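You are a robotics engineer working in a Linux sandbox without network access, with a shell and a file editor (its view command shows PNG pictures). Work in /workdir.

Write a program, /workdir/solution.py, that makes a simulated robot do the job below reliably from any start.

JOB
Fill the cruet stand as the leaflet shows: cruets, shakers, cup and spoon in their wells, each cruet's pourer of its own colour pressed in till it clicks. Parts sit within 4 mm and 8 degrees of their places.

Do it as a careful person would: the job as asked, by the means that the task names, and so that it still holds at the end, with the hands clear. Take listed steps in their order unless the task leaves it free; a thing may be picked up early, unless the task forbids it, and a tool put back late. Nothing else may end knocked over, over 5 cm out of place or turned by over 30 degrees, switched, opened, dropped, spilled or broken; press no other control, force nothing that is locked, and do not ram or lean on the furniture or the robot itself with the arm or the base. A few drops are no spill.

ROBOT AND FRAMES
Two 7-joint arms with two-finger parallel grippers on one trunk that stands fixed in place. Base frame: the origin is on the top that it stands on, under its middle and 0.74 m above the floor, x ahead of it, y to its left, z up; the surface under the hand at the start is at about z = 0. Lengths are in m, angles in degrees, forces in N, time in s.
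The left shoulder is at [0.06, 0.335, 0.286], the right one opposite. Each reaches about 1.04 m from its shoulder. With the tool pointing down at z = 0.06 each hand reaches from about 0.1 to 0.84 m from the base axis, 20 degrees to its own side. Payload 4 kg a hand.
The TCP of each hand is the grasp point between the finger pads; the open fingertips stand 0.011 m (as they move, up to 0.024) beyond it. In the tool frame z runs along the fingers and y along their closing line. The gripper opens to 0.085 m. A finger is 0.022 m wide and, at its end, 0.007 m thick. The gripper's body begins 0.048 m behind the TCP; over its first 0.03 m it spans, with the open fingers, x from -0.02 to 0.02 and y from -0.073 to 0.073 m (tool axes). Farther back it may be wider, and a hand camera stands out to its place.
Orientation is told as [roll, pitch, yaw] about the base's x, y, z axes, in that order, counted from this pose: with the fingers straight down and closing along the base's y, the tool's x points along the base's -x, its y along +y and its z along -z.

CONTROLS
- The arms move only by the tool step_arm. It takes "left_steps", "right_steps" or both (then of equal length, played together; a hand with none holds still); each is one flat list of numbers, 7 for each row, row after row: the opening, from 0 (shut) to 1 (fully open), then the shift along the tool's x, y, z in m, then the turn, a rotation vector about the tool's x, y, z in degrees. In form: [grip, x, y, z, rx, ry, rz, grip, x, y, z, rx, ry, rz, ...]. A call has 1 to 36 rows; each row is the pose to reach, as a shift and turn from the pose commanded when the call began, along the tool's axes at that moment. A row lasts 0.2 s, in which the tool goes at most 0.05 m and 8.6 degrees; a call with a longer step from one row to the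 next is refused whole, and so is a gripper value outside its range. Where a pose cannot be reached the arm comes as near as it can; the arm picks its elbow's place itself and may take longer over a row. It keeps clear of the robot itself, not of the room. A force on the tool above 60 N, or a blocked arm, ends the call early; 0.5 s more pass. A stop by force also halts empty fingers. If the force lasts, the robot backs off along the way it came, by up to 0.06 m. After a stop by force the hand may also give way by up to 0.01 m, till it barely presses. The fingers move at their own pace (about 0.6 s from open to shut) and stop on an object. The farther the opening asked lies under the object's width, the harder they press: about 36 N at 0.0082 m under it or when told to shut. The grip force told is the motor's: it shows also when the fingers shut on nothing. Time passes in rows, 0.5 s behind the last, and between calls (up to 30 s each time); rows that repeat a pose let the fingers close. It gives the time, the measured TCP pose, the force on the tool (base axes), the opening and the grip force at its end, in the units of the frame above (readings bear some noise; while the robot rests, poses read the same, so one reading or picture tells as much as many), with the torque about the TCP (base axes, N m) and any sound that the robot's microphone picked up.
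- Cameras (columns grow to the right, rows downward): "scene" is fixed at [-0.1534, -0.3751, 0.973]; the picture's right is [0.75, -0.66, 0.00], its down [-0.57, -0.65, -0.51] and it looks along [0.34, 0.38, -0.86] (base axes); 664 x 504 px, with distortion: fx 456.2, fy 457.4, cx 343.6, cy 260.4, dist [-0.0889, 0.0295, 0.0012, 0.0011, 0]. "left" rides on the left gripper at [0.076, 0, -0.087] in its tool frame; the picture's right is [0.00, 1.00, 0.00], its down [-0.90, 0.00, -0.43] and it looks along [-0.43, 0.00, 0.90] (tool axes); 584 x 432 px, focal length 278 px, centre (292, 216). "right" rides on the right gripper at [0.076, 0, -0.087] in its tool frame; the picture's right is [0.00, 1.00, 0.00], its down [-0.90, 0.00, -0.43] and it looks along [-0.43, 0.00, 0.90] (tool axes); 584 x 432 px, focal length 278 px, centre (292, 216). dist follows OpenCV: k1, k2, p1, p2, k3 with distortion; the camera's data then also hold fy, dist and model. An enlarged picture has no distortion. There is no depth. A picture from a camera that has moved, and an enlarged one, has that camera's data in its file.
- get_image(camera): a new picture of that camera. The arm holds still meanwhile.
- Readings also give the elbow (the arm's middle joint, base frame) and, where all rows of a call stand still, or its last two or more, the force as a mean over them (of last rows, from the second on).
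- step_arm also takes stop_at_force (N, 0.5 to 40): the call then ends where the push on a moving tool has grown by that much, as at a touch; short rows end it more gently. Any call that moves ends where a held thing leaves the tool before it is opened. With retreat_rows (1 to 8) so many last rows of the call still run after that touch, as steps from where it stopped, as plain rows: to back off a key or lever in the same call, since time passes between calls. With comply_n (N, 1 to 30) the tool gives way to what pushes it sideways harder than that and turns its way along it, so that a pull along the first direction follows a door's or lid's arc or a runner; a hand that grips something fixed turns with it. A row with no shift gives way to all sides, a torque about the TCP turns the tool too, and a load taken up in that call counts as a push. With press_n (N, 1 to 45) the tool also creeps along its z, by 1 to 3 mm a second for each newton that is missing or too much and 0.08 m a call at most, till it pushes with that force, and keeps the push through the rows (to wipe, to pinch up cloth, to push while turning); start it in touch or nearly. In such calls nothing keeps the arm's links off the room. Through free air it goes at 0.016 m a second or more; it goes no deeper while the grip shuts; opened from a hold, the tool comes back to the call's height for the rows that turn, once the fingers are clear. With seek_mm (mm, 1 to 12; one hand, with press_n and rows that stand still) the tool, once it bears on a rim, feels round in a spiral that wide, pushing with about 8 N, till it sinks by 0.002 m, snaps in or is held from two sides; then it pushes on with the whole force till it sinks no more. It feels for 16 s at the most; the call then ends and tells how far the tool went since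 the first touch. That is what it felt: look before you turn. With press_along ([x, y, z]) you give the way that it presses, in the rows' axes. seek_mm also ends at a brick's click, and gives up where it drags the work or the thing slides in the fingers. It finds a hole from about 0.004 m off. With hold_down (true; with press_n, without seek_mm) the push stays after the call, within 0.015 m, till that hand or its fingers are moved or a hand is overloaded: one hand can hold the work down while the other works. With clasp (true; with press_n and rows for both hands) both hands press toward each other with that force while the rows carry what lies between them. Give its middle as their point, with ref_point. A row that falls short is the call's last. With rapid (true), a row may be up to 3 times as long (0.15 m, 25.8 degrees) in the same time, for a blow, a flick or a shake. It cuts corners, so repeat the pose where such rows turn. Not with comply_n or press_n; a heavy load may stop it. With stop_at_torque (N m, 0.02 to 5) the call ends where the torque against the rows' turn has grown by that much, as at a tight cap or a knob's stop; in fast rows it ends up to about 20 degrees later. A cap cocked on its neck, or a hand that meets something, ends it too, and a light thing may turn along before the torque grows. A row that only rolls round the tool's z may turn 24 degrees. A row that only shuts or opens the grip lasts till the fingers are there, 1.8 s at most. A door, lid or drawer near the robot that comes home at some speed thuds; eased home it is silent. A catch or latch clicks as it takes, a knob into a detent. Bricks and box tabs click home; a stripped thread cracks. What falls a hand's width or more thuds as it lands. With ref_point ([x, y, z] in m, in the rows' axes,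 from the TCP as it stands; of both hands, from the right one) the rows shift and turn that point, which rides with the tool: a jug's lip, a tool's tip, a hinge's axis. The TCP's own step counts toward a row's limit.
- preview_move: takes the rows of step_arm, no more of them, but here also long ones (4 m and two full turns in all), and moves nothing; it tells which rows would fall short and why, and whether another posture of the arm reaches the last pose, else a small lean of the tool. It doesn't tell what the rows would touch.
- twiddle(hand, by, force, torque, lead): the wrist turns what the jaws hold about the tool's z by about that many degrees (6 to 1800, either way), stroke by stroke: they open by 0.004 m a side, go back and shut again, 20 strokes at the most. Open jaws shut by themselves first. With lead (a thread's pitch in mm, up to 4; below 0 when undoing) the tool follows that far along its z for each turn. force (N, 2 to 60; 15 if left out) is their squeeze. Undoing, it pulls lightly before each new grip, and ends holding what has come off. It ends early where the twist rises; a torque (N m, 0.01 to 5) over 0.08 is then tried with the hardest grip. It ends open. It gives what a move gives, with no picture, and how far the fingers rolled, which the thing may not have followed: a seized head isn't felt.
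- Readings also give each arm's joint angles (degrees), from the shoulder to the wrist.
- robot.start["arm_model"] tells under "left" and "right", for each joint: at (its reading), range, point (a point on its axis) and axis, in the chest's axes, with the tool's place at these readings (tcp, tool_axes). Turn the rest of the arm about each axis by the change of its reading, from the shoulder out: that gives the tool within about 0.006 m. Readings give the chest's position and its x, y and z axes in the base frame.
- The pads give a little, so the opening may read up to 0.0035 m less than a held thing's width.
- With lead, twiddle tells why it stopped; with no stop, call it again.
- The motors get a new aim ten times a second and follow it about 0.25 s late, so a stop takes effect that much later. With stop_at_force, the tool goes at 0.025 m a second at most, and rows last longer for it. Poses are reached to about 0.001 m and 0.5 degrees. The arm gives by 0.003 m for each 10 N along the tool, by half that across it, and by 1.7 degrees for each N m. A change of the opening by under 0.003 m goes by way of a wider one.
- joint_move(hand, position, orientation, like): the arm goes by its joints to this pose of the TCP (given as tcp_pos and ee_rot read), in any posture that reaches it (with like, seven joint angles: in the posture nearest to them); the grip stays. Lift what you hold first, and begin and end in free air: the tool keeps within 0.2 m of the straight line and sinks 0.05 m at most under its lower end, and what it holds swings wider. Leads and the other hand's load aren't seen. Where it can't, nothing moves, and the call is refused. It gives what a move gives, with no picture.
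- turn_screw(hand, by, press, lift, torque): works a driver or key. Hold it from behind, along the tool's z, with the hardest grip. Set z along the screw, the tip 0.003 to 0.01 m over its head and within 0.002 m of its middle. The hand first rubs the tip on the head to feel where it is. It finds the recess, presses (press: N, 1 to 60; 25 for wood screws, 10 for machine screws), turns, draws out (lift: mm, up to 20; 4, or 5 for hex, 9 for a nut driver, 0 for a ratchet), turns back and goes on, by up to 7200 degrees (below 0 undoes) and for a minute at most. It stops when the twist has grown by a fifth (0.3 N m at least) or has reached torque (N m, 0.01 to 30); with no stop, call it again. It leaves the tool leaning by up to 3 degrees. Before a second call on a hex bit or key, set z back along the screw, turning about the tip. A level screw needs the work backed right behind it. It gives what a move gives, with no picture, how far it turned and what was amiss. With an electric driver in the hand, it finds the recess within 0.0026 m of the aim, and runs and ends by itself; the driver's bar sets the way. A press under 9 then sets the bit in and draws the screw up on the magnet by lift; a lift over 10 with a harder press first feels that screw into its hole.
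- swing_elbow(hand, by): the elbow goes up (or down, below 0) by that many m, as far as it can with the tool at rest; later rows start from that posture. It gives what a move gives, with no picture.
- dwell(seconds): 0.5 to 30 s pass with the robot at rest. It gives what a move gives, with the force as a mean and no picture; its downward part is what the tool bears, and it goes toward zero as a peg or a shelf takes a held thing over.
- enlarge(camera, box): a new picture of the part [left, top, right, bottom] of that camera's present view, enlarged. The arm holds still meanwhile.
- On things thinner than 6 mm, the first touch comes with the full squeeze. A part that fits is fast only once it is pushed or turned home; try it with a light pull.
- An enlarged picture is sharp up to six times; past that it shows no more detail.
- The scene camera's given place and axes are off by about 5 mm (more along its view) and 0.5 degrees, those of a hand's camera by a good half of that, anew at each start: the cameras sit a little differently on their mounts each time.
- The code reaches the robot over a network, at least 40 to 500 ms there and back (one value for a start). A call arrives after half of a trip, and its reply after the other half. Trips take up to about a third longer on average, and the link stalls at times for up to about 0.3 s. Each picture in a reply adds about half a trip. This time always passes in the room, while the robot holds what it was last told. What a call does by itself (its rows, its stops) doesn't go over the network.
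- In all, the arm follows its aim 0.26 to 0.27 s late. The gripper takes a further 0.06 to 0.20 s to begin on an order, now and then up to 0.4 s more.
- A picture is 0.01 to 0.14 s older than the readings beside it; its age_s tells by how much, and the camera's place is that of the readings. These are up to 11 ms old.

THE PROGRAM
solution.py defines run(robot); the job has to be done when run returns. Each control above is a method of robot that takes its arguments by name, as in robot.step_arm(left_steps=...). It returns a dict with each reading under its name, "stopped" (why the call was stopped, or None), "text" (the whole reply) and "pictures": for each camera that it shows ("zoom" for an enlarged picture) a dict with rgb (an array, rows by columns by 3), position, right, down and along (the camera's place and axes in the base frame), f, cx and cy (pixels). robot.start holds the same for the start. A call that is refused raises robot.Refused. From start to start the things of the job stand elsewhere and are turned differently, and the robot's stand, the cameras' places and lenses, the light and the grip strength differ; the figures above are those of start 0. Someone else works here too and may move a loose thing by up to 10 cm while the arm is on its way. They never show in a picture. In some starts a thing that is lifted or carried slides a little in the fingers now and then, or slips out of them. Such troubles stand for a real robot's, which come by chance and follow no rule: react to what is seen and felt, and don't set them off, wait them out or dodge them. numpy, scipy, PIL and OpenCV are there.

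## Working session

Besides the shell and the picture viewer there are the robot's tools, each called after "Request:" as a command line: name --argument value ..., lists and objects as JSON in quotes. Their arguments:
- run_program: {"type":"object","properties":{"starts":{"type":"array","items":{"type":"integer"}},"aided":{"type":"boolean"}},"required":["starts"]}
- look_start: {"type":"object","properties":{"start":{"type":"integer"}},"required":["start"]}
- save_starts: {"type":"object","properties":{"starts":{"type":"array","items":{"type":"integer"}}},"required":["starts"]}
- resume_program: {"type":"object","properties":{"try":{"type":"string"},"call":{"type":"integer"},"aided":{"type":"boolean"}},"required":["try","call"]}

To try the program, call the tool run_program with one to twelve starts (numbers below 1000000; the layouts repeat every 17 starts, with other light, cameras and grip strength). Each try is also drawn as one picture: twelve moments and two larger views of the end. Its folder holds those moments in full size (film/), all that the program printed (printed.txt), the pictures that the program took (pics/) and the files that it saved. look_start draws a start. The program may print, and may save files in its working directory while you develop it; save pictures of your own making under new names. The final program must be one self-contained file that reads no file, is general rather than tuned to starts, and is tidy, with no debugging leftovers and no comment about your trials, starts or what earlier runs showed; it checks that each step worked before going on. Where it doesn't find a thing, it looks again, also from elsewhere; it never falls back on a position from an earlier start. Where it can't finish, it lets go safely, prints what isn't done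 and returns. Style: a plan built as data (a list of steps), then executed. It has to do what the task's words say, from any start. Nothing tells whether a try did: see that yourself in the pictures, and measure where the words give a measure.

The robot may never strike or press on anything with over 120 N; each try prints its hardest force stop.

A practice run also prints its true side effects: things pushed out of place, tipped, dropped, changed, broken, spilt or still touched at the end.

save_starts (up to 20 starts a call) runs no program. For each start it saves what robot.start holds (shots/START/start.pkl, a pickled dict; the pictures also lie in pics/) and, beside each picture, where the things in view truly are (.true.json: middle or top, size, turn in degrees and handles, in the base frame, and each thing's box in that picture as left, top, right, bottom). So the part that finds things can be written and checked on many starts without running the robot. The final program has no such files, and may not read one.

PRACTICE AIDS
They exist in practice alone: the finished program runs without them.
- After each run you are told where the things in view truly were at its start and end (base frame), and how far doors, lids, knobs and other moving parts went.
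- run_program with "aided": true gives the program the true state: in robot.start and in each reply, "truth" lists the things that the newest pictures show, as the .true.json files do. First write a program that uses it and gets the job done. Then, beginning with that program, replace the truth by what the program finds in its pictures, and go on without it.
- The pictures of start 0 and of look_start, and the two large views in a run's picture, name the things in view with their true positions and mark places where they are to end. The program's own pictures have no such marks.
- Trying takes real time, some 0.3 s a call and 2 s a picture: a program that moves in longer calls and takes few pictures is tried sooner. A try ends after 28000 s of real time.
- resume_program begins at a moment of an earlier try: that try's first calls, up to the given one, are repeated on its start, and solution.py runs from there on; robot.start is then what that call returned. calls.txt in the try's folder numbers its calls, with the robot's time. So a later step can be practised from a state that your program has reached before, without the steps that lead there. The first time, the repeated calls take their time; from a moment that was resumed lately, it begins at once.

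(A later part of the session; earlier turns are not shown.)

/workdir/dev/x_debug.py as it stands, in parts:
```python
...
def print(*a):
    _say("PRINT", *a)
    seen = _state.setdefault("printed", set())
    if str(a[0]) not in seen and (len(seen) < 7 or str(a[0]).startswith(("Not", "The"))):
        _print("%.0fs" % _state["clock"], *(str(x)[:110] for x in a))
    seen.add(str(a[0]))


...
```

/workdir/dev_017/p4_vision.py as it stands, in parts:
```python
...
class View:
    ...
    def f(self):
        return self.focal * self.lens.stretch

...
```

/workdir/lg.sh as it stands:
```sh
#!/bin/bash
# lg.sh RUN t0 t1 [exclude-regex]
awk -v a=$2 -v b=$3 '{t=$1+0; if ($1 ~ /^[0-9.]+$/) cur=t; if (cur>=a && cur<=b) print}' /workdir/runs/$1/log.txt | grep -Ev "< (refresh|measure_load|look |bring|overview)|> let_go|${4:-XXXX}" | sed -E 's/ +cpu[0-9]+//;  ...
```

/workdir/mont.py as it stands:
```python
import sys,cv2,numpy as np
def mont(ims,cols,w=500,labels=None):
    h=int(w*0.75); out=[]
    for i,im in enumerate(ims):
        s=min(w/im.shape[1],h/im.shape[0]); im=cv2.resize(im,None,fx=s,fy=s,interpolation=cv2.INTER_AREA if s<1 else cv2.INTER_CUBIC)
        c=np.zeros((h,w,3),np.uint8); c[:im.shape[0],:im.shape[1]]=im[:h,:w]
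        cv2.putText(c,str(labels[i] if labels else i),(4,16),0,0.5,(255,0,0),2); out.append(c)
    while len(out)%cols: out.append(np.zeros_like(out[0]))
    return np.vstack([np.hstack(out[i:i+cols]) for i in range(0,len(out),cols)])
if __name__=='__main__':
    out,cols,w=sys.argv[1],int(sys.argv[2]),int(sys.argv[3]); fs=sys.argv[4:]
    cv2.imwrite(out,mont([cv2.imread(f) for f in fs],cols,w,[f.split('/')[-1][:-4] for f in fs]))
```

Request:
run_program --starts '[0,1,2,3,4,6,7,9,12,13]' --aided true

```text
start 0: the program ran to its end; ended at 1214 s after 727 calls; force stops 0; side effects: none; picture: runs/018_start0/film.png
truly, at the start (base frame, m): cruet stand middle [0.322, 0.069, 0.019], turned -93.0 degrees; oil cruet middle [0.457, 0.24, 0.071], turned 36.0 degrees; balsamic cruet middle [0.39, 0.538, 0.059], turned 90.0 degrees; lemon cruet middle [0.2, 0.432, 0.059], turned 11.0 degrees; syrup cruet middle [0.262, 0.269, 0.071], turned -105.0 degrees; steel mixing cup middle [0.193, -0.181, 0.028], turned -32.0 degrees; steel tablespoon middle [0.288, -0.117, 0.024], turned 104.0 degrees; salt shaker middle [0.306, 0.335, 0.047], turned 127.0 degrees; pepper shaker middle [0.181, 0.206, 0.035], turned -59.0 degrees; green pourer middle [0.205, -0.346, 0.029], turned 59.0 degrees; purple pourer middle [0.488, -0.341, 0.041], turned -26.0 degrees; yellow pourer middle [0.2, -0.262, 0.029], turned 152.0 degrees; orange pourer middle [0.442, -0.252, 0.041], turned 15.0 degrees; drying board middle [0.372, -0.238, 0.018], turned -90.0 degrees; leaflet middle [0.62, 0.042, 0.133], turned -92.0 degrees; bamboo board middle [0.359, 0.361, 0.006], turned -90.0 degrees
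truly, at the end (base frame, m): cruet stand middle [0.322, 0.069, 0.019], turned -93.0 degrees; oil cruet middle [0.369, 0.168, 0.073], turned -93.0 degrees; balsamic cruet middle [0.365, 0.101, 0.073], turned -95.0 degrees; lemon cruet middle [0.362, 0.033, 0.073], turned -93.0 degrees; syrup cruet middle [0.359, -0.034, 0.073], turned -91.0 degrees; steel mixing cup middle [0.291, 0.165, 0.042], turned 85.0 degrees; steel tablespoon middle [0.304, 0.097, 0.08], turned -93.0 degrees; salt shaker middle [0.29, 0.034, 0.049], turned 86.0 degrees; pepper shaker middle [0.287, -0.029, 0.049], turned -108.0 degrees; green pourer middle [0.369, 0.168, 0.147], turned 12.0 degrees; purple pourer middle [0.365, 0.101, 0.147], turned 59.0 degrees; yellow pourer middle [0.362, 0.033, 0.147], turned -61.0 degrees; orange pourer middle [0.359, -0.034, 0.147], turned -31.0 degrees; leaflet middle [0.62, 0.042, 0.133], turned -92.0 degrees; drying board middle [0.372, -0.238, 0.018], turned -90.0 degrees
solution.py:1899: UserWarning: Gimbal lock detected. Setting third angle to zero since it is not possible to uniquely determine all angles.
  arm.travel(hover, place.posture)
1098s no room to put the spoon
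l, mates) = self.look(name), self.seat_of(name)
                           ~~~~~~~~~^^^^^^
  File "solution.py", line 2154, in outer
    r = inner(self, *a, **k)
  File "solution.py", line 1759, in look
    self.search([name], self.overview(), phantoms[1:])
    ~~~~~~~~~~~^^^^^^^^^^^^^^^^^^^^^^^^^^^^^^^^^^^^^^^
  File "solution.py", line 2157, in outer
    more = after(self, r, *a) if after else ""
           ~~~~~^^^^^^^^^^^^^
TypeError: <lambda>() takes 4 positional arguments but 5 were given

truth: ['spoon 4mm t5 y0'] cpu 92 views 156

start 1: the program ran to its end; ended at 1874 s after 1026 calls; force stops 0; side effects: none; picture: runs/018_start1/film.png
truly, at the start (base frame, m): cruet stand middle [0.277, -0.098, 0.019], turned 2.0 degrees; oil cruet middle [0.289, 0.386, 0.059], turned -101.0 degrees; balsamic cruet middle [0.247, 0.464, 0.022], turned -134.0 degrees; lemon cruet middle [0.14, 0.165, 0.022], turned 92.0 degrees; syrup cruet middle [0.416, 0.348, 0.059], turned 166.0 degrees; steel mixing cup middle [0.459, -0.266, 0.04], turned -154.0 degrees; steel tablespoon middle [0.32, -0.506, 0.012], turned 3.0 degrees; salt shaker middle [0.28, 0.12, 0.047], turned -151.0 degrees; pepper shaker middle [0.436, 0.175, 0.047], turned -93.0 degrees; green pourer middle [0.42, -0.552, 0.029], turned -10.0 degrees; purple pourer middle [0.223, -0.541, 0.029], turned -117.0 degrees; yellow pourer middle [0.349, -0.272, 0.025], turned -92.0 degrees; orange pourer middle [0.368, -0.295, 0.041], turned -51.0 degrees; leaflet middle [0.63, -0.084, 0.133], turned -89.0 degrees; drying board middle [0.354, -0.375, 0.018], turned -89.0 degrees; bamboo board middle [0.359, 0.198, 0.006], turned -90.0 degrees
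truly, at the end (base frame, m): cruet stand middle [0.277, -0.098, 0.019], turned 2.0 degrees; oil cruet middle [0.175, -0.06, 0.073], turned 0.0 degrees; balsamic cruet middle [0.241, -0.057, 0.073], turned 2.0 degrees; lemon cruet middle [0.31, -0.056, 0.073], turned 2.0 degrees; syrup cruet middle [0.377, -0.054, 0.073], turned 2.0 degrees; steel mixing cup middle [0.185, -0.137, 0.042], turned 103.0 degrees; steel tablespoon middle [0.252, -0.117, 0.08], turned 2.0 degrees; salt shaker middle [0.313, -0.126, 0.049], turned 166.0 degrees; pepper shaker middle [0.378, -0.125, 0.049], turned -91.0 degrees; green pourer middle [0.175, -0.06, 0.147], turned -159.0 degrees; purple pourer middle [0.241, -0.057, 0.147], turned 34.0 degrees; yellow pourer middle [0.31, -0.056, 0.147], turned 58.0 degrees; orange pourer middle [0.377, -0.054, 0.147], turned -123.0 degrees
298s the balsamic cruet may have been moved
1873s Not done: the label of the syrup cruet is turned away.
truth: ['spoon 5mm t5 y0'] cpu 85 views 231

start 2: the program ran to its end; ended at 1716 s after 1016 calls; force stops 0; side effects: none; picture: runs/018_start2/film.png
truly, at the start (base frame, m): cruet stand middle [0.34, 0.125, 0.019], turned -179.0 degrees; oil cruet middle [0.348, 0.358, 0.071], turned -35.0 degrees; balsamic cruet middle [0.26, 0.287, 0.059], turned -123.0 degrees; lemon cruet middle [0.472, 0.262, 0.059], turned 93.0 degrees; syrup cruet middle [0.256, 0.628, 0.059], turned 91.0 degrees; steel mixing cup middle [0.326, -0.134, 0.04], turned -32.0 degrees; steel tablespoon middle [0.242, -0.253, 0.008], turned 53.0 degrees; salt shaker middle [0.392, 0.435, 0.047], turned -142.0 degrees; green pourer middle [0.405, 0.019, 0.013], turned 29.0 degrees; purple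 pourer middle [0.408, -0.063, 0.041], turned 114.0 degrees; yellow pourer middle [0.35, -0.276, 0.029], turned 102.0 degrees; orange pourer middle [0.337, 0.007, 0.029], turned 157.0 degrees; bamboo board middle [0.356, 0.453, 0.006], turned -90.0 degrees; drying board middle [0.356, -0.137, 0.018], turned -90.0 degrees; leaflet middle [0.623, 0.101, 0.133], turned -92.0 degrees
truly, at the end (base frame, m): cruet stand middle [0.34, 0.125, 0.019], turned -179.0 degrees; oil cruet middle [0.442, 0.085, 0.073], turned -177.0 degrees; balsamic cruet middle [0.374, 0.085, 0.073], turned 180.0 degrees; lemon cruet middle [0.307, 0.084, 0.073], turned -176.0 degrees; syrup cruet middle [0.241, 0.081, 0.073], turned -178.0 degrees; steel mixing cup middle [0.432, 0.163, 0.042], turned 59.0 degrees; steel tablespoon middle [0.367, 0.144, 0.08], turned -179.0 degrees; salt shaker middle [0.304, 0.155, 0.049], turned 174.0 degrees; pepper shaker middle [0.24, 0.155, 0.049], turned -63.0 degrees; green pourer middle [0.442, 0.085, 0.147], turned -126.0 degrees; purple pourer middle [0.374, 0.085, 0.147], turned -22.0 degrees; yellow pourer middle [0.307, 0.084, 0.147], turned -29.0 degrees; orange pourer middle [0.241, 0.081, 0.147], turned 23.0 degrees
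1116s the right arm stopped on its way: stopped (right hand): the arm was blocked; the commanded pose is now the mea
1142s the right arm stopped on its way: stopped (right hand): the arm was blocked (upper arm on something outside); 
1716s The cruet stand is filled.
truth: ['spoon 5mm t5 y0'] cpu 80 views 206

start 3: the program ran to its end; ended at 2214 s after 1371 calls; force stops 0; side effects: none; picture: runs/018_start3/film.png
truly, at the start (base frame, m): cruet stand middle [0.23, 0.01, 0.019], turned -86.0 degrees; oil cruet middle [0.193, 0.358, 0.059], turned 63.0 degrees; balsamic cruet middle [0.44, 0.121, 0.059], turned 148.0 degrees; lemon cruet middle [0.439, 0.312, 0.071], turned 39.0 degrees; syrup cruet middle [0.225, 0.233, 0.071], turned 13.0 degrees; steel mixing cup middle [0.549, -0.325, 0.026], turned -68.0 degrees; steel tablespoon middle [0.41, -0.168, 0.008], turned 56.0 degrees; salt shaker middle [0.461, 0.396, 0.047], turned 137.0 degrees; pepper shaker middle [0.455, 0.236, 0.047], turned -91.0 degrees; purple pourer middle [0.341, -0.39, 0.041], turned -53.0 degrees; yellow pourer middle [0.27, -0.482, 0.013], turned 1.0 degrees; orange pourer middle [0.473, -0.146, 0.029], turned 105.0 degrees; leaflet middle [0.628, 0.0, 0.133], turned -90.0 degrees; drying board middle [0.357, -0.292, 0.018], turned -88.0 degrees
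truly, at the end (base frame, m): cruet stand middle [0.23, 0.01, 0.019], turned -86.0 degrees; oil cruet middle [0.265, 0.114, 0.073], turned -86.0 degrees; balsamic cruet middle [0.27, 0.046, 0.073], turned -84.0 degrees; lemon cruet middle [0.274, -0.022, 0.073], turned -85.0 degrees; syrup cruet middle [0.279, -0.088, 0.073], turned -87.0 degrees; steel mixing cup middle [0.188, 0.102, 0.042], turned 53.0 degrees; steel tablespoon middle [0.319, 0.261, 0.016], turned -150.0 degrees; salt shaker middle [0.202, -0.029, 0.049], turned 37.0 degrees; pepper shaker middle [0.207, -0.093, 0.049], turned -147.0 degrees; green pourer middle [0.265, 0.114, 0.147], turned -17.0 degrees; purple pourer middle [0.27, 0.046, 0.147], turned 118.0 degrees; yellow pourer middle [0.274, -0.022, 0.147], turned 90.0 degrees; orange pourer middle [0.279, -0.088, 0.147], turned 61.0 degrees
965s the yellow pourer may have been moved
1370s the spoon may have been moved
1739s the spoon could not be put down
1910s the spoon does not show in its seat
2182s no room to put the spoon
2214s Not done: the spoon is not in its place.
truth: ['spoon 261mm t82 y-64'] cpu 109 views 230

start 4: the program ran to its end; ended at 1842 s after 1080 calls; force stops 0; side effects: none; picture: runs/018_start4/film.png
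truly, at the start (base frame, m): cruet stand middle [0.316, 0.058, 0.019], turned -90.0 degrees; oil cruet middle [0.208, 0.358, 0.059], turned 100.0 degrees; balsamic cruet middle [0.163, 0.403, 0.022], turned -84.0 degrees; lemon cruet middle [0.377, 0.336, 0.071], turned -17.0 degrees; syrup cruet middle [0.277, 0.26, 0.071], turned -115.0 degrees; steel mixing cup middle [0.345, -0.169, 0.04], turned 111.0 degrees; steel tablespoon middle [0.162, -0.132, 0.004], turned 129.0 degrees; salt shaker middle [0.546, 0.363, 0.017], turned -89.0 degrees; pepper shaker middle [0.356, 0.516, 0.035], turned 158.0 degrees; green pourer middle [0.332, -0.501, 0.013], turned -91.0 degrees; purple pourer middle [0.421, 0.143, 0.029], turned -76.0 degrees; yellow pourer middle [0.215, -0.331, 0.029], turned 5.0 degrees; orange pourer middle [0.45, -0.21, 0.041], turned -105.0 degrees; leaflet middle [0.615, 0.054, 0.133], turned -91.0 degrees; drying board middle [0.356, -0.237, 0.018], turned -90.0 degrees; bamboo board middle [0.362, 0.347, 0.006], turned -88.0 degrees
truly, at the end (base frame, m): cruet stand middle [0.316, 0.058, 0.019], turned -90.0 degrees; oil cruet middle [0.357, 0.158, 0.073], turned -89.0 degrees; balsamic cruet middle [0.358, 0.093, 0.073], turned -88.0 degrees; lemon cruet middle [0.359, 0.024, 0.073], turned -90.0 degrees; syrup cruet middle [0.358, -0.042, 0.073], turned -90.0 degrees; steel mixing cup middle [0.28, 0.152, 0.042], turned 111.0 degrees; steel tablespoon middle [0.297, 0.084, 0.08], turned -90.0 degrees; salt shaker middle [0.285, 0.022, 0.049], turned 20.0 degrees; pepper shaker middle [0.286, -0.041, 0.049], turned -67.0 degrees; green pourer middle [0.357, 0.158, 0.147], turned -101.0 degrees; purple pourer middle [0.358, 0.093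, 0.147], turned 119.0 degrees; yellow pourer middle [0.359, 0.024, 0.147], turned -129.0 degrees; orange pourer middle [0.358, -0.042, 0.147], turned -151.0 degrees
1045s the fingers missed the green pourer
1842s The cruet stand is filled.
truth: ['spoon 4mm t5 y0'] cpu 100 views 210

start 6: the program ran to its end; ended at 1532 s after 1011 calls; force stops 0; side effects: none; picture: runs/018_start6/film.png
truly, at the start (base frame, m): cruet stand middle [0.35, 0.039, 0.019], turned -16.0 degrees; oil cruet middle [0.257, 0.556, 0.022], turned 1.0 degrees; balsamic cruet middle [0.554, 0.353, 0.022], turned 90.0 degrees; lemon cruet middle [0.206, 0.364, 0.059], turned 126.0 degrees; syrup cruet middle [0.322, 0.413, 0.071], turned 23.0 degrees; steel mixing cup middle [0.438, -0.236, 0.04], turned 23.0 degrees; steel tablespoon middle [0.345, -0.36, 0.014], turned -9.0 degrees; salt shaker middle [0.179, 0.506, 0.018], turned -94.0 degrees; pepper shaker middle [0.187, 0.236, 0.035], turned 128.0 degrees; green pourer middle [0.438, -0.134, 0.041], turned 120.0 degrees; purple pourer middle [0.297, -0.386, 0.013], turned -43.0 degrees; yellow pourer middle [0.201, -0.372, 0.029], turned -170.0 degrees; leaflet middle [0.619, 0.03, 0.133], turned -90.0 degrees; drying board middle [0.356, -0.237, 0.018], turned -90.0 degrees; bamboo board middle [0.356, 0.353, 0.006], turned -90.0 degrees
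truly, at the end (base frame, m): cruet stand middle [0.349, 0.038, 0.019], turned -16.0 degrees; oil cruet middle [0.264, 0.106, 0.073], turned -18.0 degrees; balsamic cruet middle [0.329, 0.086, 0.073], turned -16.0 degrees; lemon cruet middle [0.393, 0.069, 0.073], turned -16.0 degrees; syrup cruet middle [0.457, 0.05, 0.073], turned -14.0 degrees; steel mixing cup middle [0.25, 0.029, 0.042], turned 97.0 degrees; steel tablespoon middle [0.319, 0.027, 0.08], turned -16.0 degrees; salt shaker middle [0.375, -0.001, 0.049], turned 117.0 degrees; pepper shaker middle [0.438, -0.02, 0.049], turned 112.0 degrees; green pourer middle [0.264, 0.106, 0.147], turned 28.0 degrees; purple pourer middle [0.329, 0.086, 0.147], turned 134.0 degrees; yellow pourer middle [0.393, 0.069, 0.147], turned -171.0 degrees; orange pourer middle [0.457, 0.05, 0.147], turned 78.0 degrees; leaflet middle [0.619, 0.03, 0.133], turned -90.0 degrees; drying board middle [0.356, -0.237, 0.018], turned -90.0 degrees
1430s no room to put the spoon
l, mates) = self.look(name), self.seat_of(name)
                           ~~~~~~~~~^^^^^^
  File "solution.py", line 2154, in outer
    r = inner(self, *a, **k)
  File "solution.py", line 1759, in look
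    self.search([name], self.overview(), phantoms[1:])
    ~~~~~~~~~~~^^^^^^^^^^^^^^^^^^^^^^^^^^^^^^^^^^^^^^^
  File "solution.py", line 2157, in outer
    more = after(self, r, *a) if after else ""
           ~~~~~^^^^^^^^^^^^^
TypeError: <lambda>() takes 4 positional arguments but 5 were given

truth: ['spoon 5mm t5 y0'] cpu 95 views 215

start 7: the program ran to its end; ended at 1471 s after 820 calls; force stops 0; side effects: none; picture: runs/018_start7/film.png
truly, at the start (base frame, m): cruet stand middle [0.308, -0.05, 0.019], turned -90.0 degrees; oil cruet middle [0.322, 0.376, 0.071], turned -121.0 degrees; balsamic cruet middle [0.558, 0.319, 0.022], turned -88.0 degrees; lemon cruet middle [0.206, 0.342, 0.059], turned 25.0 degrees; syrup cruet middle [0.453, 0.398, 0.071], turned -167.0 degrees; steel mixing cup middle [0.389, -0.488, 0.033], turned 177.0 degrees; steel tablespoon middle [0.332, -0.368, 0.016], turned 146.0 degrees; salt shaker middle [0.301, 0.116, 0.034], turned -176.0 degrees; pepper shaker middle [0.172, 0.167, 0.018], turned -85.0 degrees; green pourer middle [0.194, -0.028, 0.029], turned -140.0 degrees; purple pourer middle [0.456, 0.01, 0.029], turned 173.0 degrees; yellow pourer middle [0.439, -0.195, 0.029], turned -117.0 degrees; orange pourer middle [0.389, -0.355, 0.041], turned 40.0 degrees; drying board middle [0.347, -0.335, 0.018], turned -92.0 degrees; leaflet middle [0.613, -0.071, 0.133], turned -92.0 degrees
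truly, at the end (base frame, m): cruet stand middle [0.308, -0.05, 0.019], turned -90.0 degrees; oil cruet middle [0.35, 0.05, 0.073], turned -92.0 degrees; balsamic cruet middle [0.349, -0.017, 0.073], turned -91.0 degrees; lemon cruet middle [0.349, -0.084, 0.073], turned -88.0 degrees; syrup cruet middle [0.352, -0.151, 0.073], turned -89.0 degrees; steel mixing cup middle [0.272, 0.042, 0.042], turned -30.0 degrees; steel tablespoon middle [0.287, -0.023, 0.081], turned -90.0 degrees; salt shaker middle [0.278, -0.086, 0.049], turned -132.0 degrees; pepper shaker middle [0.277, -0.151, 0.049], turned 8.0 degrees; green pourer middle [0.35, 0.05, 0.147], turned -129.0 degrees; purple pourer middle [0.349, -0.017, 0.147], turned 173.0 degrees; yellow pourer middle [0.349, -0.084, 0.147], turned -25.0 degrees; orange pourer middle [0.352, -0.151, 0.147], turned -168.0 degrees
1224s the right arm stopped on its way: stopped (right hand): the arm was blocked; the commanded pose is now the mea
1310s the spoon may have been moved
1470s The cruet stand is filled.
truth: ['spoon 3mm t1 y0'] cpu 101 views 169

start 9: the program ran to its end; ended at 1371 s after 890 calls; force stops 0; side effects: none; picture: runs/018_start9/film.png
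truly, at the start (base frame, m): cruet stand middle [0.235, 0.022, 0.019], turned -91.0 degrees; oil cruet middle [0.316, 0.474, 0.059], turned 79.0 degrees; balsamic cruet middle [0.343, 0.39, 0.071], turned 67.0 degrees; lemon cruet middle [0.293, 0.203, 0.071], turned 114.0 degrees; syrup cruet middle [0.42, 0.122, 0.059], turned 10.0 degrees; steel mixing cup middle [0.285, -0.209, 0.04], turned 15.0 degrees; steel tablespoon middle [0.419, -0.207, 0.015], turned -166.0 degrees; salt shaker middle [0.156, 0.225, 0.035], turned 167.0 degrees; pepper shaker middle [0.48, 0.325, 0.017], turned -87.0 degrees; green pourer middle [0.22, -0.453, 0.029], turned -127.0 degrees; purple pourer middle [0.275, -0.356, 0.025], turned 91.0 degrees; yellow pourer middle [0.15, -0.374, 0.029], turned -99.0 degrees; orange pourer middle [0.385, -0.485, 0.013], turned -1.0 degrees; leaflet middle [0.567, 0.019, 0.133], turned -90.0 degrees; drying board middle [0.306, -0.287, 0.018], turned -90.0 degrees
truly, at the end (base frame, m): cruet stand middle [0.235, 0.022, 0.019], turned -91.0 degrees; oil cruet middle [0.279, 0.121, 0.073], turned -92.0 degrees; balsamic cruet middle [0.278, 0.055, 0.073], turned -88.0 degrees; lemon cruet middle [0.276, -0.013, 0.073], turned -92.0 degrees; syrup cruet middle [0.276, -0.08, 0.073], turned -86.0 degrees; steel mixing cup middle [0.2, 0.116, 0.042], turned 120.0 degrees; steel tablespoon middle [0.217, 0.049, 0.08], turned -91.0 degrees; salt shaker middle [0.203, -0.013, 0.049], turned -87.0 degrees; pepper shaker middle [0.203, -0.079, 0.049], turned -86.0 degrees; green pourer middle [0.279, 0.121, 0.147], turned -174.0 degrees; purple pourer middle [0.278, 0.055, 0.147], turned 67.0 degrees; yellow pourer middle [0.276, -0.013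, 0.147], turned -101.0 degrees; orange pourer middle [0.276, -0.08, 0.147], turned -138.0 degrees
174s the oil cruet slipped out of the fingers
717s the purple pourer does not show in its seat
1370s The cruet stand is filled.
truth: ['spoon 5mm t5 y0'] cpu 88 views 191

start 12: the program ran to its end; ended at 1903 s after 1187 calls; force stops 0; side effects: none; picture: runs/018_start12/film.png
truly, at the start (base frame, m): cruet stand middle [0.316, -0.042, 0.019], turned -90.0 degrees; oil cruet middle [0.57, 0.293, 0.022], turned 85.0 degrees; balsamic cruet middle [0.183, 0.25, 0.059], turned 123.0 degrees; lemon cruet middle [0.448, 0.228, 0.071], turned 100.0 degrees; syrup cruet middle [0.27, 0.213, 0.071], turned 104.0 degrees; steel mixing cup middle [0.441, -0.344, 0.04], turned 83.0 degrees; steel tablespoon middle [0.4, -0.098, 0.039], turned 61.0 degrees; salt shaker middle [0.238, 0.428, 0.035], turned 45.0 degrees; pepper shaker middle [0.24, 0.326, 0.047], turned -132.0 degrees; green pourer middle [0.324, -0.451, 0.041], turned -155.0 degrees; purple pourer middle [0.467, -0.035, 0.029], turned -131.0 degrees; yellow pourer middle [0.211, -0.132, 0.029], turned 110.0 degrees; orange pourer middle [0.445, -0.253, 0.029], turned -97.0 degrees; leaflet middle [0.61, -0.031, 0.133], turned -89.0 degrees; drying board middle [0.348, -0.374, 0.018], turned -100.0 degrees; bamboo board middle [0.361, 0.237, 0.006], turned -90.0 degrees
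truly, at the end (base frame, m): cruet stand middle [0.328, -0.11, 0.019], turned -97.0 degrees; oil cruet middle [0.382, -0.015, 0.073], turned -103.0 degrees; balsamic cruet middle [0.374, -0.081, 0.073], turned -95.0 degrees; lemon cruet middle [0.38, 0.22, 0.071], turned 44.0 degrees; syrup cruet middle [0.358, -0.215, 0.073], turned -86.0 degrees; steel mixing cup middle [0.304, -0.011, 0.042], turned 147.0 degrees; steel tablespoon middle [0.265, -0.075, 0.036], turned 91.0 degrees; salt shaker middle [0.294, -0.143, 0.049], turned 94.0 degrees; pepper shaker middle [0.286, -0.206, 0.049], turned -5.0 degrees; green pourer middle [0.382, -0.015, 0.147], turned -17.0 degrees; purple pourer middle [0.374, -0.081, 0.147], turned 179.0 degrees; yellow pourer middle [0.211, -0.132, 0.029], turned 110.0 degrees; orange pourer middle [0.358, -0.215, 0.147], turned -168.0 degrees; leaflet middle [0.61, -0.031, 0.133], turned -89.0 degrees; bamboo board middle [0.361, 0.237, 0.006], turned -90.0 degrees
318s the syrup cruet slipped out of the fingers
solution.py:1899: UserWarning: Gimbal lock detected. Setting third angle to zero since it is not possible to uniquely determine all angles.
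  arm.travel(hover, place.posture)
1794s no room to put the spoon
l, mates) = self.look(name), self.seat_of(name)
                           ~~~~~~~~~^^^^^^
  File "solution.py", line 2154, in outer
    r = inner(self, *a, **k)
  File "solution.py", line 1759, in look
    self.search([name], self.overview(), phantoms[1:])
    ~~~~~~~~~~~^^^^^^^^^^^^^^^^^^^^^^^^^^^^^^^^^^^^^^^
  File "solution.py", line 2157, in outer
    more = after(self, r, *a) if after else ""
           ~~~~~^^^^^^^^^^^^^
TypeError: <lambda>() takes 4 positional arguments but 5 were given

truth: ['oil cruet 0mm t0 y-6', 'lemon cruet 369mm t0 y141', 'syrup cruet 1mm t0 y11', 'yellow pourer 195mm t0 y-153', 'spoon 61mm t119 y-172'] cpu 163 views 229

start 13: the program ran to its end; ended at 1496 s after 870 calls; force stops 0; side effects: tee pile was pushed out of place; picture: runs/018_start13/film.png
truly, at the start (base frame, m): cruet stand middle [0.287, -0.031, 0.019], turned -94.0 degrees; oil cruet middle [0.194, 0.273, 0.059], turned 86.0 degrees; balsamic cruet middle [0.197, 0.353, 0.059], turned -113.0 degrees; lemon cruet middle [0.562, 0.264, 0.022], turned -90.0 degrees; syrup cruet middle [0.352, 0.422, 0.059], turned 96.0 degrees; steel mixing cup middle [0.178, -0.228, 0.028], turned -36.0 degrees; steel tablespoon middle [0.227, -0.448, 0.007], turned -144.0 degrees; salt shaker middle [0.434, 0.397, 0.035], turned -171.0 degrees; pepper shaker middle [0.357, 0.156, 0.047], turned 105.0 degrees; green pourer middle [0.306, -0.514, 0.029], turned 58.0 degrees; purple pourer middle [0.426, -0.044, 0.029], turned -107.0 degrees; yellow pourer middle [0.396, -0.292, 0.041], turned -114.0 degrees; orange pourer middle [0.489, -0.308, 0.029], turned -75.0 degrees; leaflet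 middle [0.609, -0.029, 0.133], turned -87.0 degrees; drying board middle [0.356, -0.337, 0.018], turned -90.0 degrees
truly, at the end (base frame, m): cruet stand middle [0.287, -0.031, 0.019], turned -94.0 degrees; oil cruet middle [0.337, 0.066, 0.073], turned -95.0 degrees; balsamic cruet middle [0.332, -0.001, 0.073], turned -94.0 degrees; lemon cruet middle [0.326, -0.068, 0.073], turned -97.0 degrees; syrup cruet middle [0.322, -0.135, 0.073], turned -93.0 degrees; steel mixing cup middle [0.259, 0.066, 0.042], turned 80.0 degrees; steel tablespoon middle [0.271, -0.004, 0.08], turned -94.0 degrees; salt shaker middle [0.255, -0.065, 0.049], turned 79.0 degrees; pepper shaker middle [0.249, -0.129, 0.049], turned 45.0 degrees; green pourer middle [0.337, 0.066, 0.147], turned -37.0 degrees; purple pourer middle [0.332, -0.001, 0.147], turned -156.0 degrees; yellow pourer middle [0.326, -0.068, 0.147], turned 29.0 degrees; orange pourer middle [0.322, -0.135, 0.147], turned 177.0 degrees
solution.py:1899: UserWarning: Gimbal lock detected. Setting third angle to zero since it is not possible to uniquely determine all angles.
  arm.travel(hover, place.posture)
1063s the pepper shaker may have been moved
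1311s the left arm finds no way
1496s The cruet stand is filled.
truth: ['spoon 6mm t5 y0'] cpu 72 views 178
```

View /workdir/runs/018_start13/film.png

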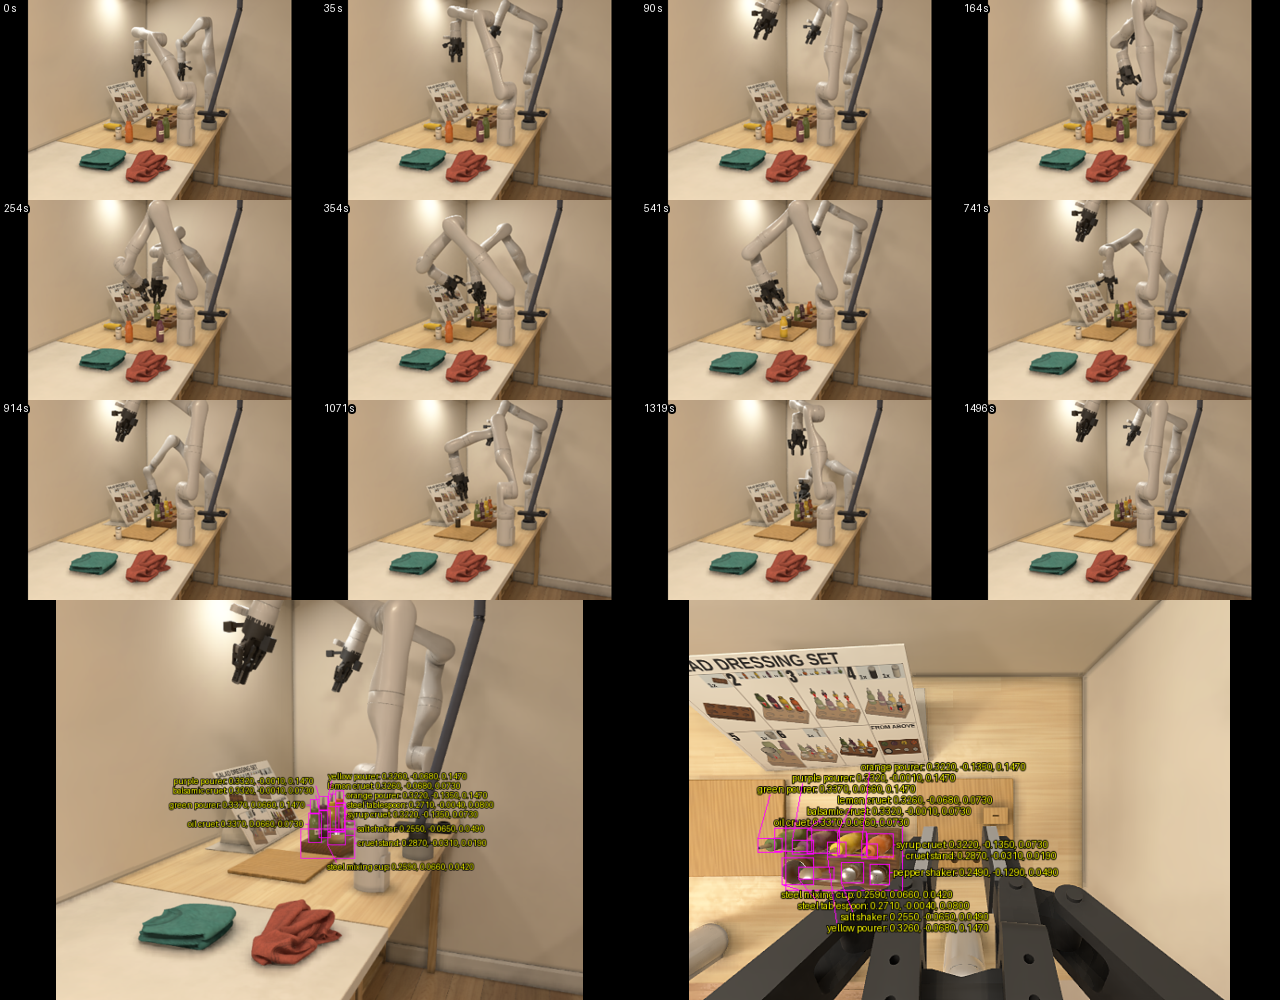

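```bash
cd /workdir; cp -r dev dev_018; ./lg.sh 018_start13 1150 1500 'support|polish' | head -90
```

```text
1162.4 < way cup@[178. -228. 28.] err[-0.4 -0.2 0. ] tilt 0/0 yaw -0/-36.0 = Pick(left c3.8 slant0 w58 z57 restNone)
1162.4 > grip cup@[178. -228. 28.] err[-0.4 -0.2 0. ] tilt 0/0 yaw -0/-36.0 Pick(left c3.8 slant0 w58 z57 restNone) [v142,v143,v144,v145]
1195.9 call 702 {f5} [177.2 -227.9 57.6] F [0.5, 0.5, 0.2] w69.9 
1199.0 < close_on left = None
1202.3 call 705 {f15} [177.9 -228.4 107.8] F [-0.2, 0.4, -0.2] w56.2 
1202.3 > put left None
1202.3 < choose_place left = [Place(c1.4 [258. 66. 14.] yaw116),[stand]]
1217.7 load v149 best 0.32 moved [0.4 0.5 -1. ] 0.4deg w56.2 cup@[258. 67. 91.] err[0.4 0.5 0.2] tilt 0/1 yaw 115/80.0 
1217.7 < check_stand [v149] = None
1217.7 > lower left P[258. 66. 14.] 0.02
1227.2 call 720 {f5} [257.8 66.3 72.1] F [-0.7, 0.1, 0.8] w56.2 STOP touch
1227.2 < lower = True
1232.3 < put = True
1232.3 < sitting cup = cup@[259. 66. 43.] err[-0.3 -0.2 1. ] tilt 1/0 yaw 116/80.0
1232.3 > seat [spoon]
1232.3 > bring spoon False
1232.3 > look spoon
1251.7 < way spoon@[227. -447. 6.] err[0.1 0.6 -0.6] tilt 4/85 yaw -144/-144.0 = Pick(right c19.6 slant60 w14 z33 restRELAY)
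1251.7 > grip spoon@[227. -447. 6.] err[0.1 0.6 -0.6] tilt 4/85 yaw -144/-144.0 Pick(right c19.6 slant60 w14 z33 restRELAY) [v152,v153,v154,v155]
1273.2 call 748 {f5} [207.2 -422.1 33.1] F [-0.9, -0.6, 0.3] w26.0 
1276.5 call 749 {f2.5} [206.1 -419.3 28.2] F [0.1, 0.2, 0.2] w26.0 
1279.0 < close_on right = None
1282.4 call 752 {f15} [206. -419.4 77.6] F [0.0, 0.3, -0.3] w14.2 
1282.4 > hand_over right
1300.5 load v159 best 0.30 moved [0. -22.9 -2.3] 29.4deg w14.2 spoon@[360. -16. 313.] err[0.1 -23.2 -2.5] tilt 120/1 yaw -0/-1.0 
1306.5 REFUSED joint_move it found no way there; nothing moved [48. 21. 0. 50. -0. 109. 42.] from [array([16., 1., -43., 69., 11., 95., 60.])]
1309.8 REFUSED joint_move it found no way there; nothing moved [48. 21. 0. 50. -0. 109. 42.] from [array([37., 14., -15., 56., 4., 105., 48.])]
1309.8 < search = [.,.,.]
1309.8 REFUSED joint_move it found no way there; nothing moved [48. 21. 0. 50. -0. 109. 42.] from [array([37., 14., -15., 56., 4., 105., 48.])]
1309.8 < search = [.,.,.,.]
1311.4 REFUSED joint_move it found no way there; nothing moved [48. 21. 0. 50. -0. 109. 42.] from [array([42., 18., -8., 52., 2., 108., 45.])]
1311.4 PRINT the left arm finds no way
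1311.4 > free_hands
1311.4 > put right None
1311.4 > put right None
1311.4 > put right None
1318.6 call 770 {f4} [359.6 -16.3 160.3] F [0.5, -0.7, 1.4] w14.2 STOP touch
1326.6 call 774 {f15} [359.8 -60.3 224.8] F [0.6, 0.1, -0.1] w23.1 
1326.6 > bring spoon False
1326.6 > look spoon
1350.1 find_part [v160,v161,v162,v163] [0.49,spoon@[445. -45. 4.] err[0. -0.9 -0.3] tilt 7/82 yaw -7/-7.0]
1355.2 < way spoon@[445. -44. 5.] err[-0.2 -0.4 0.6] tilt 7/82 yaw -7/-7.0 = Pick(left c7.3 slant37 w14 z83 restNone)
1355.2 > grip spoon@[445. -44. 5.] err[-0.2 -0.4 0.6] tilt 7/82 yaw -7/-7.0 Pick(left c7.3 slant37 w14 z83 restNone) [v160..v165]
1389.8 call 809 {f5} [448. -28.2 29.2] F [0.7, -0.5, -0.4] w26.1 
1393.1 call 810 {f2.5} [446. -32.9 24.7] F [0.4, 0.2, -0.1] w26.1 STOP touch
1395.6 < close_on left = None
1399.0 call 813 {f15} [445.7 -32.3 75. ] F [0.4, -0.2, -0.8] w13.9 
1399.0 > put left None
1399.0 < choose_place left = [Place(c3.5 [259. -3. 14.] yaw-94),[stand]]
1419.6 load v169 best 0.19 moved [1.9 0.2 -1.2] 1.4deg w13.9 spoon@[268. -3. 128.] err[1. -0.3 -1.4] tilt 89/0 yaw -94/-95.0 
1419.6 < check_stand [v169] = None
1419.6 > lower left P[259. -3. 14.] 0.02
1433.0 call 832 {f2.5} [245.4 -2. 111.7] F [-0.1, 0.3, -0.7] w13.9 
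1437.1 call 833 {f3} [245.2 -1.9 95.4] F [0.0, -0.7, -0.6] w13.9 STOP touch
1439.1 call 834 {f1.5} [246. -1.8 95.3] F [0.3, -1.3, 1.0] w13.9 STOP touch
1439.1 < lower = True
1443.9 < put = True
1443.9 < sitting spoon = spoon@[270. -3. 80.] err[-1.3 1.2 -0.2] tilt 86/5 yaw -89/-94.0
1443.9 > inspect [oil cruet..spoon]
1490.7 < check_stand [v172..v177] = None
1490.7 < sitting balsamic cruet = balsamic cruet@[331. -1. 72.] err[-0.5 0.2 -1.4] tilt 0/0 yaw -94/-94.0
1490.7 < sitting lemon cruet = lemon cruet@[326. -68. 72.] err[0.1 0.3 -1.3] tilt 0/0 yaw -95/-97.0
1490.7 < sitting orange pourer = orange pourer@[322. -135. 148.] err[0.3 0.1 1.1] tilt 0/0 yaw 11/177.0
1490.7 < sitting pepper shaker = pepper shaker@[250. -129. 49.] err[1.1 0.1 -0.1] tilt 2/0 yaw -80/45.0
1490.7 < sitting spoon = spoon@[272. -3. 77.] err[0.6 0.9 -2.6] tilt 86/5 yaw -91/-94.0
1490.7 < sitting cup = cup@[259. 66. 42.] err[0.5 0.3 0.2] tilt 1/0 yaw 116/80.0
1490.7 < sitting oil cruet = oil cruet@[337. 66. 71.] err[-0.3 0.2 -1.6] tilt 0/0 yaw -95/-95.0
1490.7 < sitting salt shaker = salt shaker@[255. -65. 50.] err[-0.1 0.2 0.8] tilt 1/0 yaw -79/79.0
1490.7 < sitting syrup cruet = syrup cruet@[322. -135. 71.] err[-0. -0.2 -1.6] tilt 0/0 yaw -94/-93.0
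1490.7 < sitting yellow pourer = yellow pourer@[327. -68. 148.] err[0.5 0.4 1.2] tilt 0/0 yaw -95/29.0
1490.7 < sitting green pourer = green pourer@[337. 66. 148.] err[-0.1 -0.1 1.2] tilt 1/0 yaw -95/-37.0
1490.7 < sitting purple pourer = purple pourer@[332. -1. 148.] err[-0.3 0. 1.3] tilt 0/0 yaw -49/-156.0
1490.7 > finish
1490.7 > free_hands
1495.9 PRINT The cruet stand is filled.
1495.9 FINAL oil cruet 1.1 0 -1.0
1495.9 FINAL balsamic cruet 0.9 0 0.0
1495.9 FINAL lemon cruet 0.9 0 -3.0
1495.9 FINAL syrup cruet 0.8 0 1.0
1495.9 FINAL green pourer 1.1 0 57.0
1495.9 FINAL purple pourer 0.9 0 -62.0
1495.9 FINAL yellow pourer 0.9 0 123.0
1495.9 FINAL orange pourer 0.8 0 -89.0
1495.9 FINAL salt shaker 0.7 0 173.0
1495.9 FINAL pepper shaker 1.3 0 139.0
1495.9 FINAL cup 1.5 0 174.0
1495.9 FINAL spoon 5.5 5 0.0
```

```bash
cd /workdir && ls runs/018_start13/film runs/018_start13 | head -40; python - <<'E'
import cv2,glob,numpy as np
from mont import mont
F=sorted(glob.glob('/workdir/runs/018_start13/film/*'))
ims=[cv2.imread(f) for f in F]; print([i.shape for i in ims][:3])
h,w=ims[0].shape[:2]
cv2.imwrite('tmp/m.png',mont([i[int(h*.68):int(h*.98),int(w*.1):int(w*.6)] for i in ims[:12]],4,400,[f.split('/')[-1] for f in F[:12]]))
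E
```

```text
runs/018_start13:
calls.txt
film
film.png
log.txt
pics
printed.txt
solution.py
views.pkl

runs/018_start13/film:
00_0s.png
01_35s.png
02_90s.png
03_164s.png
04_254s.png
05_354s.png
06_541s.png
07_741s.png
08_914s.png
09_1071s.png
10_1319s.png
11_1496s.png
[(400, 640, 3), (400, 640, 3), (400, 640, 3)]
```

View /workdir/tmp/m.png

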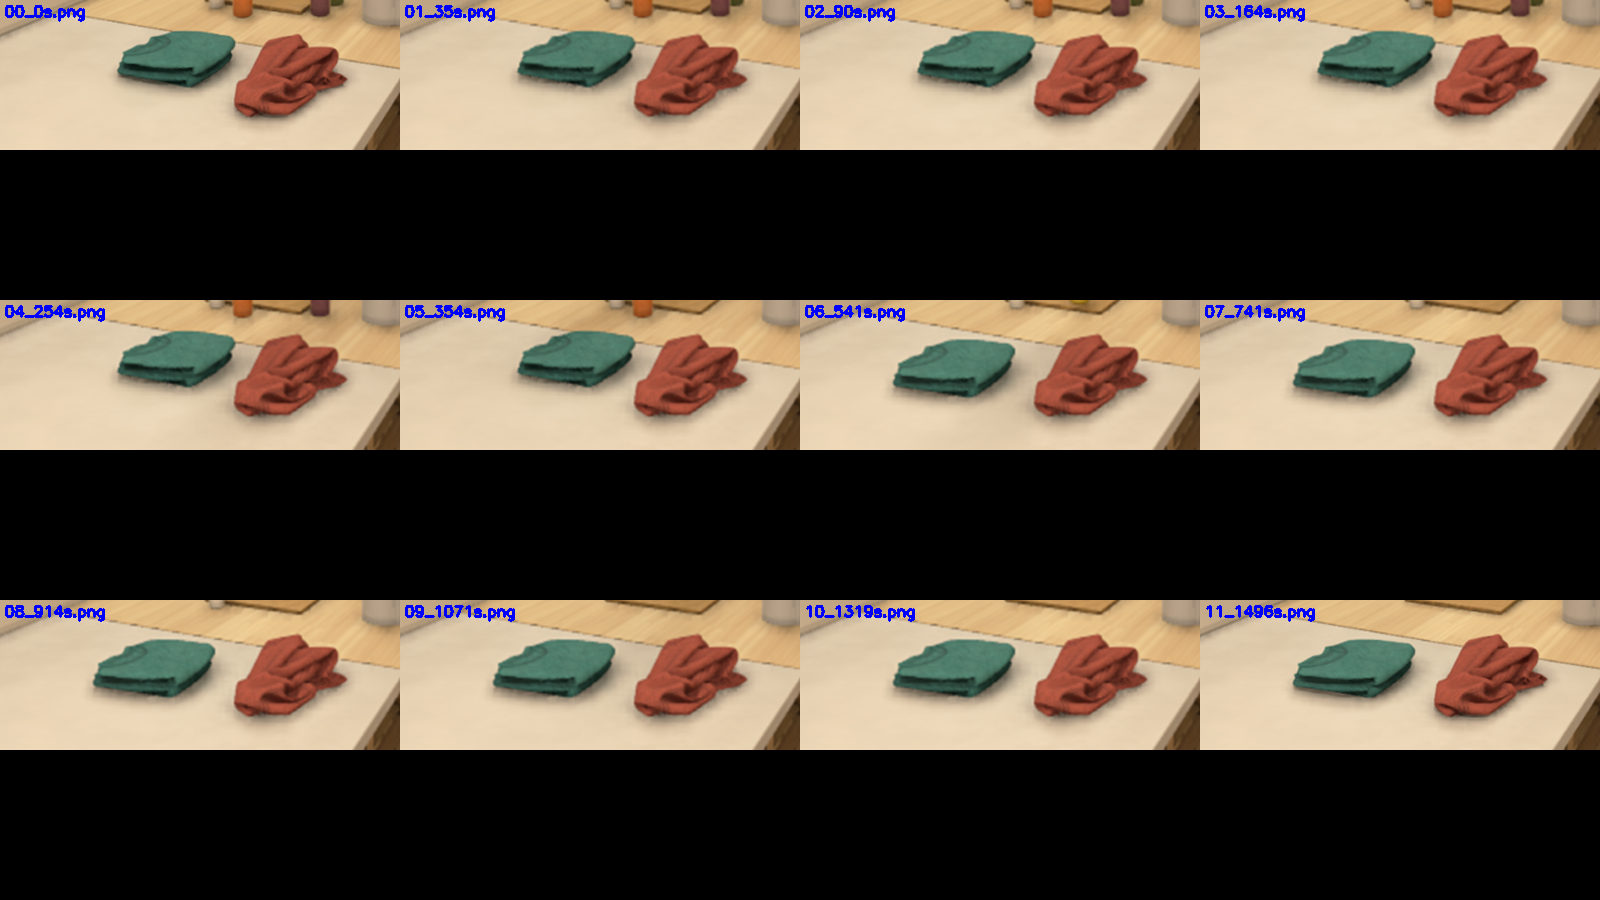

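```bash
cd /workdir && ./lg.sh 018_start13 354 545 'support|polish|labelled' | cut -c1-170 | tail -32; head -c 600 runs/018_start13/calls.txt; python - <<'E'
import cv2,glob,numpy as np,os
from mont import mont
ims=[];N=[]
for i in range(17):
    F=sorted(glob.glob('/workdir/runs/*_start%d/film/00_*'%i))
    if F: ims.append(cv2.imread(F[-1])); N.append(str(i))
cv2.imwrite('tmp/m.png',mont(ims,5,340,N))
E
```

```text
 387.9 < find_label syrup cruet@[352. 422. 59.] err[-0.2 -0.2 0. ] tilt 0/0 yaw -0/96.0 = syrup cruet@[352. 422. 59.] err[-0.2 -0.2 0. ] tilt 0/0 yaw 95/96.0
 387.9 < way syrup cruet@[352. 422. 59.] err[-0.2 -0.2 0. ] tilt 0/0 yaw 95/96.0 = Pick(left c2.0 slant0 w26 z127 restNone)
 387.9 > grip syrup cruet@[352. 422. 59.] err[-0.2 -0.2 0. ] tilt 0/0 yaw 95/96.0 Pick(left c2.0 slant0 w26 z127 restNone) [v41,v42,v43,v44]
 403.1 call 219 {f5} [352.4 422.2 126. ] F [-0.6, -0.2, 0.4] w38.3 
 405.4 < close_on left = None
 408.5 call 222 {f15} [352.5 422. 175.5] F [-0.2, -0.6, -1.2] w26.6 
 408.5 > put left None
 408.5 < choose_place left = [Place(c1.7 [321. -134. 14.] yaw-94),[stand]]
 425.9 load v48 best 0.54 moved [0. -0.1 -0.1] 0.1deg w26.6 syrup cruet@[321. -135. 123.] err[0.4 -0.5 0.1] tilt 0/0 yaw -94/-93.0 
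 425.9 < check_stand [v48] = None
 425.9 > lower left P[322. -134. 14.] 0.02
 435.3 call 237 {f5} [321.7 -134.6 140.2] F [-0.9, 0.4, -0.5] w26.6 STOP touch
 435.3 < lower = True
 440.6 < put = True
 440.6 < sitting syrup cruet = syrup cruet@[322. -135. 73.] err[0. 0. 0.3] tilt 1/0 yaw -94/-93.0
 440.6 > bring lemon cruet False
 440.6 > look lemon cruet
 461.2 < find_label lemon cruet@[563. 263. 21.] err[0.7 -0.5 -0.9] tilt 90/90 yaw -90/-90.0 = lemon cruet@[563. 263. 21.] err[0.7 -0.5 -0.9] tilt 90/90 yaw -90/-90.0
 461.2 < way lemon cruet@[563. 263. 21.] err[0.7 -0.5 -0.9] tilt 90/90 yaw -90/-90.0 = Pick(left c13.1 slant90 w44 z62 rest[300. 340. 12.])
 461.2 > grip lemon cruet@[563. 263. 21.] err[0.7 -0.5 -0.9] tilt 90/90 yaw -90/-90.0 Pick(left c13.1 slant90 w44 z62 rest[300. 340. 12.]) [v51,v52,v53,v54]
 486.5 call 270 {f5} [565.4 263.7 31.1] F [0.0, -0.3, 0.7] w56.6 
 489.6 < close_on left = None
 492.9 call 273 {f15} [565.2 264. 81.3] F [0.9, 0.0, -0.5] w42.6 
 492.9 > put left P[300. 340. 12.]
 492.9 < choose_place left = [Place(c7.5 [300. 340. 12.] yaw-135),[]]
 511.7 load v58 best 0.56 moved [-0.1 -0.2 -0.3] 0.5deg w42.6 lemon cruet@[299. 340. 121.] err[-0.5 -0.2 -0.2] tilt 1/0 yaw -135/-136.0 
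 511.7 > lower left P[300. 340. 12.] 0
 519.8 call 288 {f4} [302.7 350.6 75. ] F [0.5, -0.1, -2.4] w42.6 STOP touch
 519.8 < lower = True
 525.1 < put = False
 525.1 > bring lemon cruet False
 525.1 > look lemon cruet
1 2.9 s joint_move
2 5.8 s joint_move
3 8.7 s joint_move
4 9.9 s dwell
5 12.8 s joint_move
6 15.7 s joint_move
7 18.6 s joint_move
8 19.8 s dwell
9 20.0 s get_image
10 22.5 s joint_move
11 23.7 s dwell
12 23.9 s get_image
13 26.9 s joint_move
14 29.7 s joint_move
15 31.0 s dwell
16 31.2 s get_image
17 34.2 s joint_move
18 35.4 s dwell
19 35.6 s get_image
20 38.0 s joint_move
21 40.3 s joint_move
22 42.8 s joint_move
23 44.0 s dwell
24 46.9 s joint_move
25 48.1 s dwell
26 48.3 s get_image
27 50.9 s joint_move
28 52.1 s dwell
29 52.2 s get_image
30 54.6 s joint_move
31 56.8 s joint_move
32 58.0 
```

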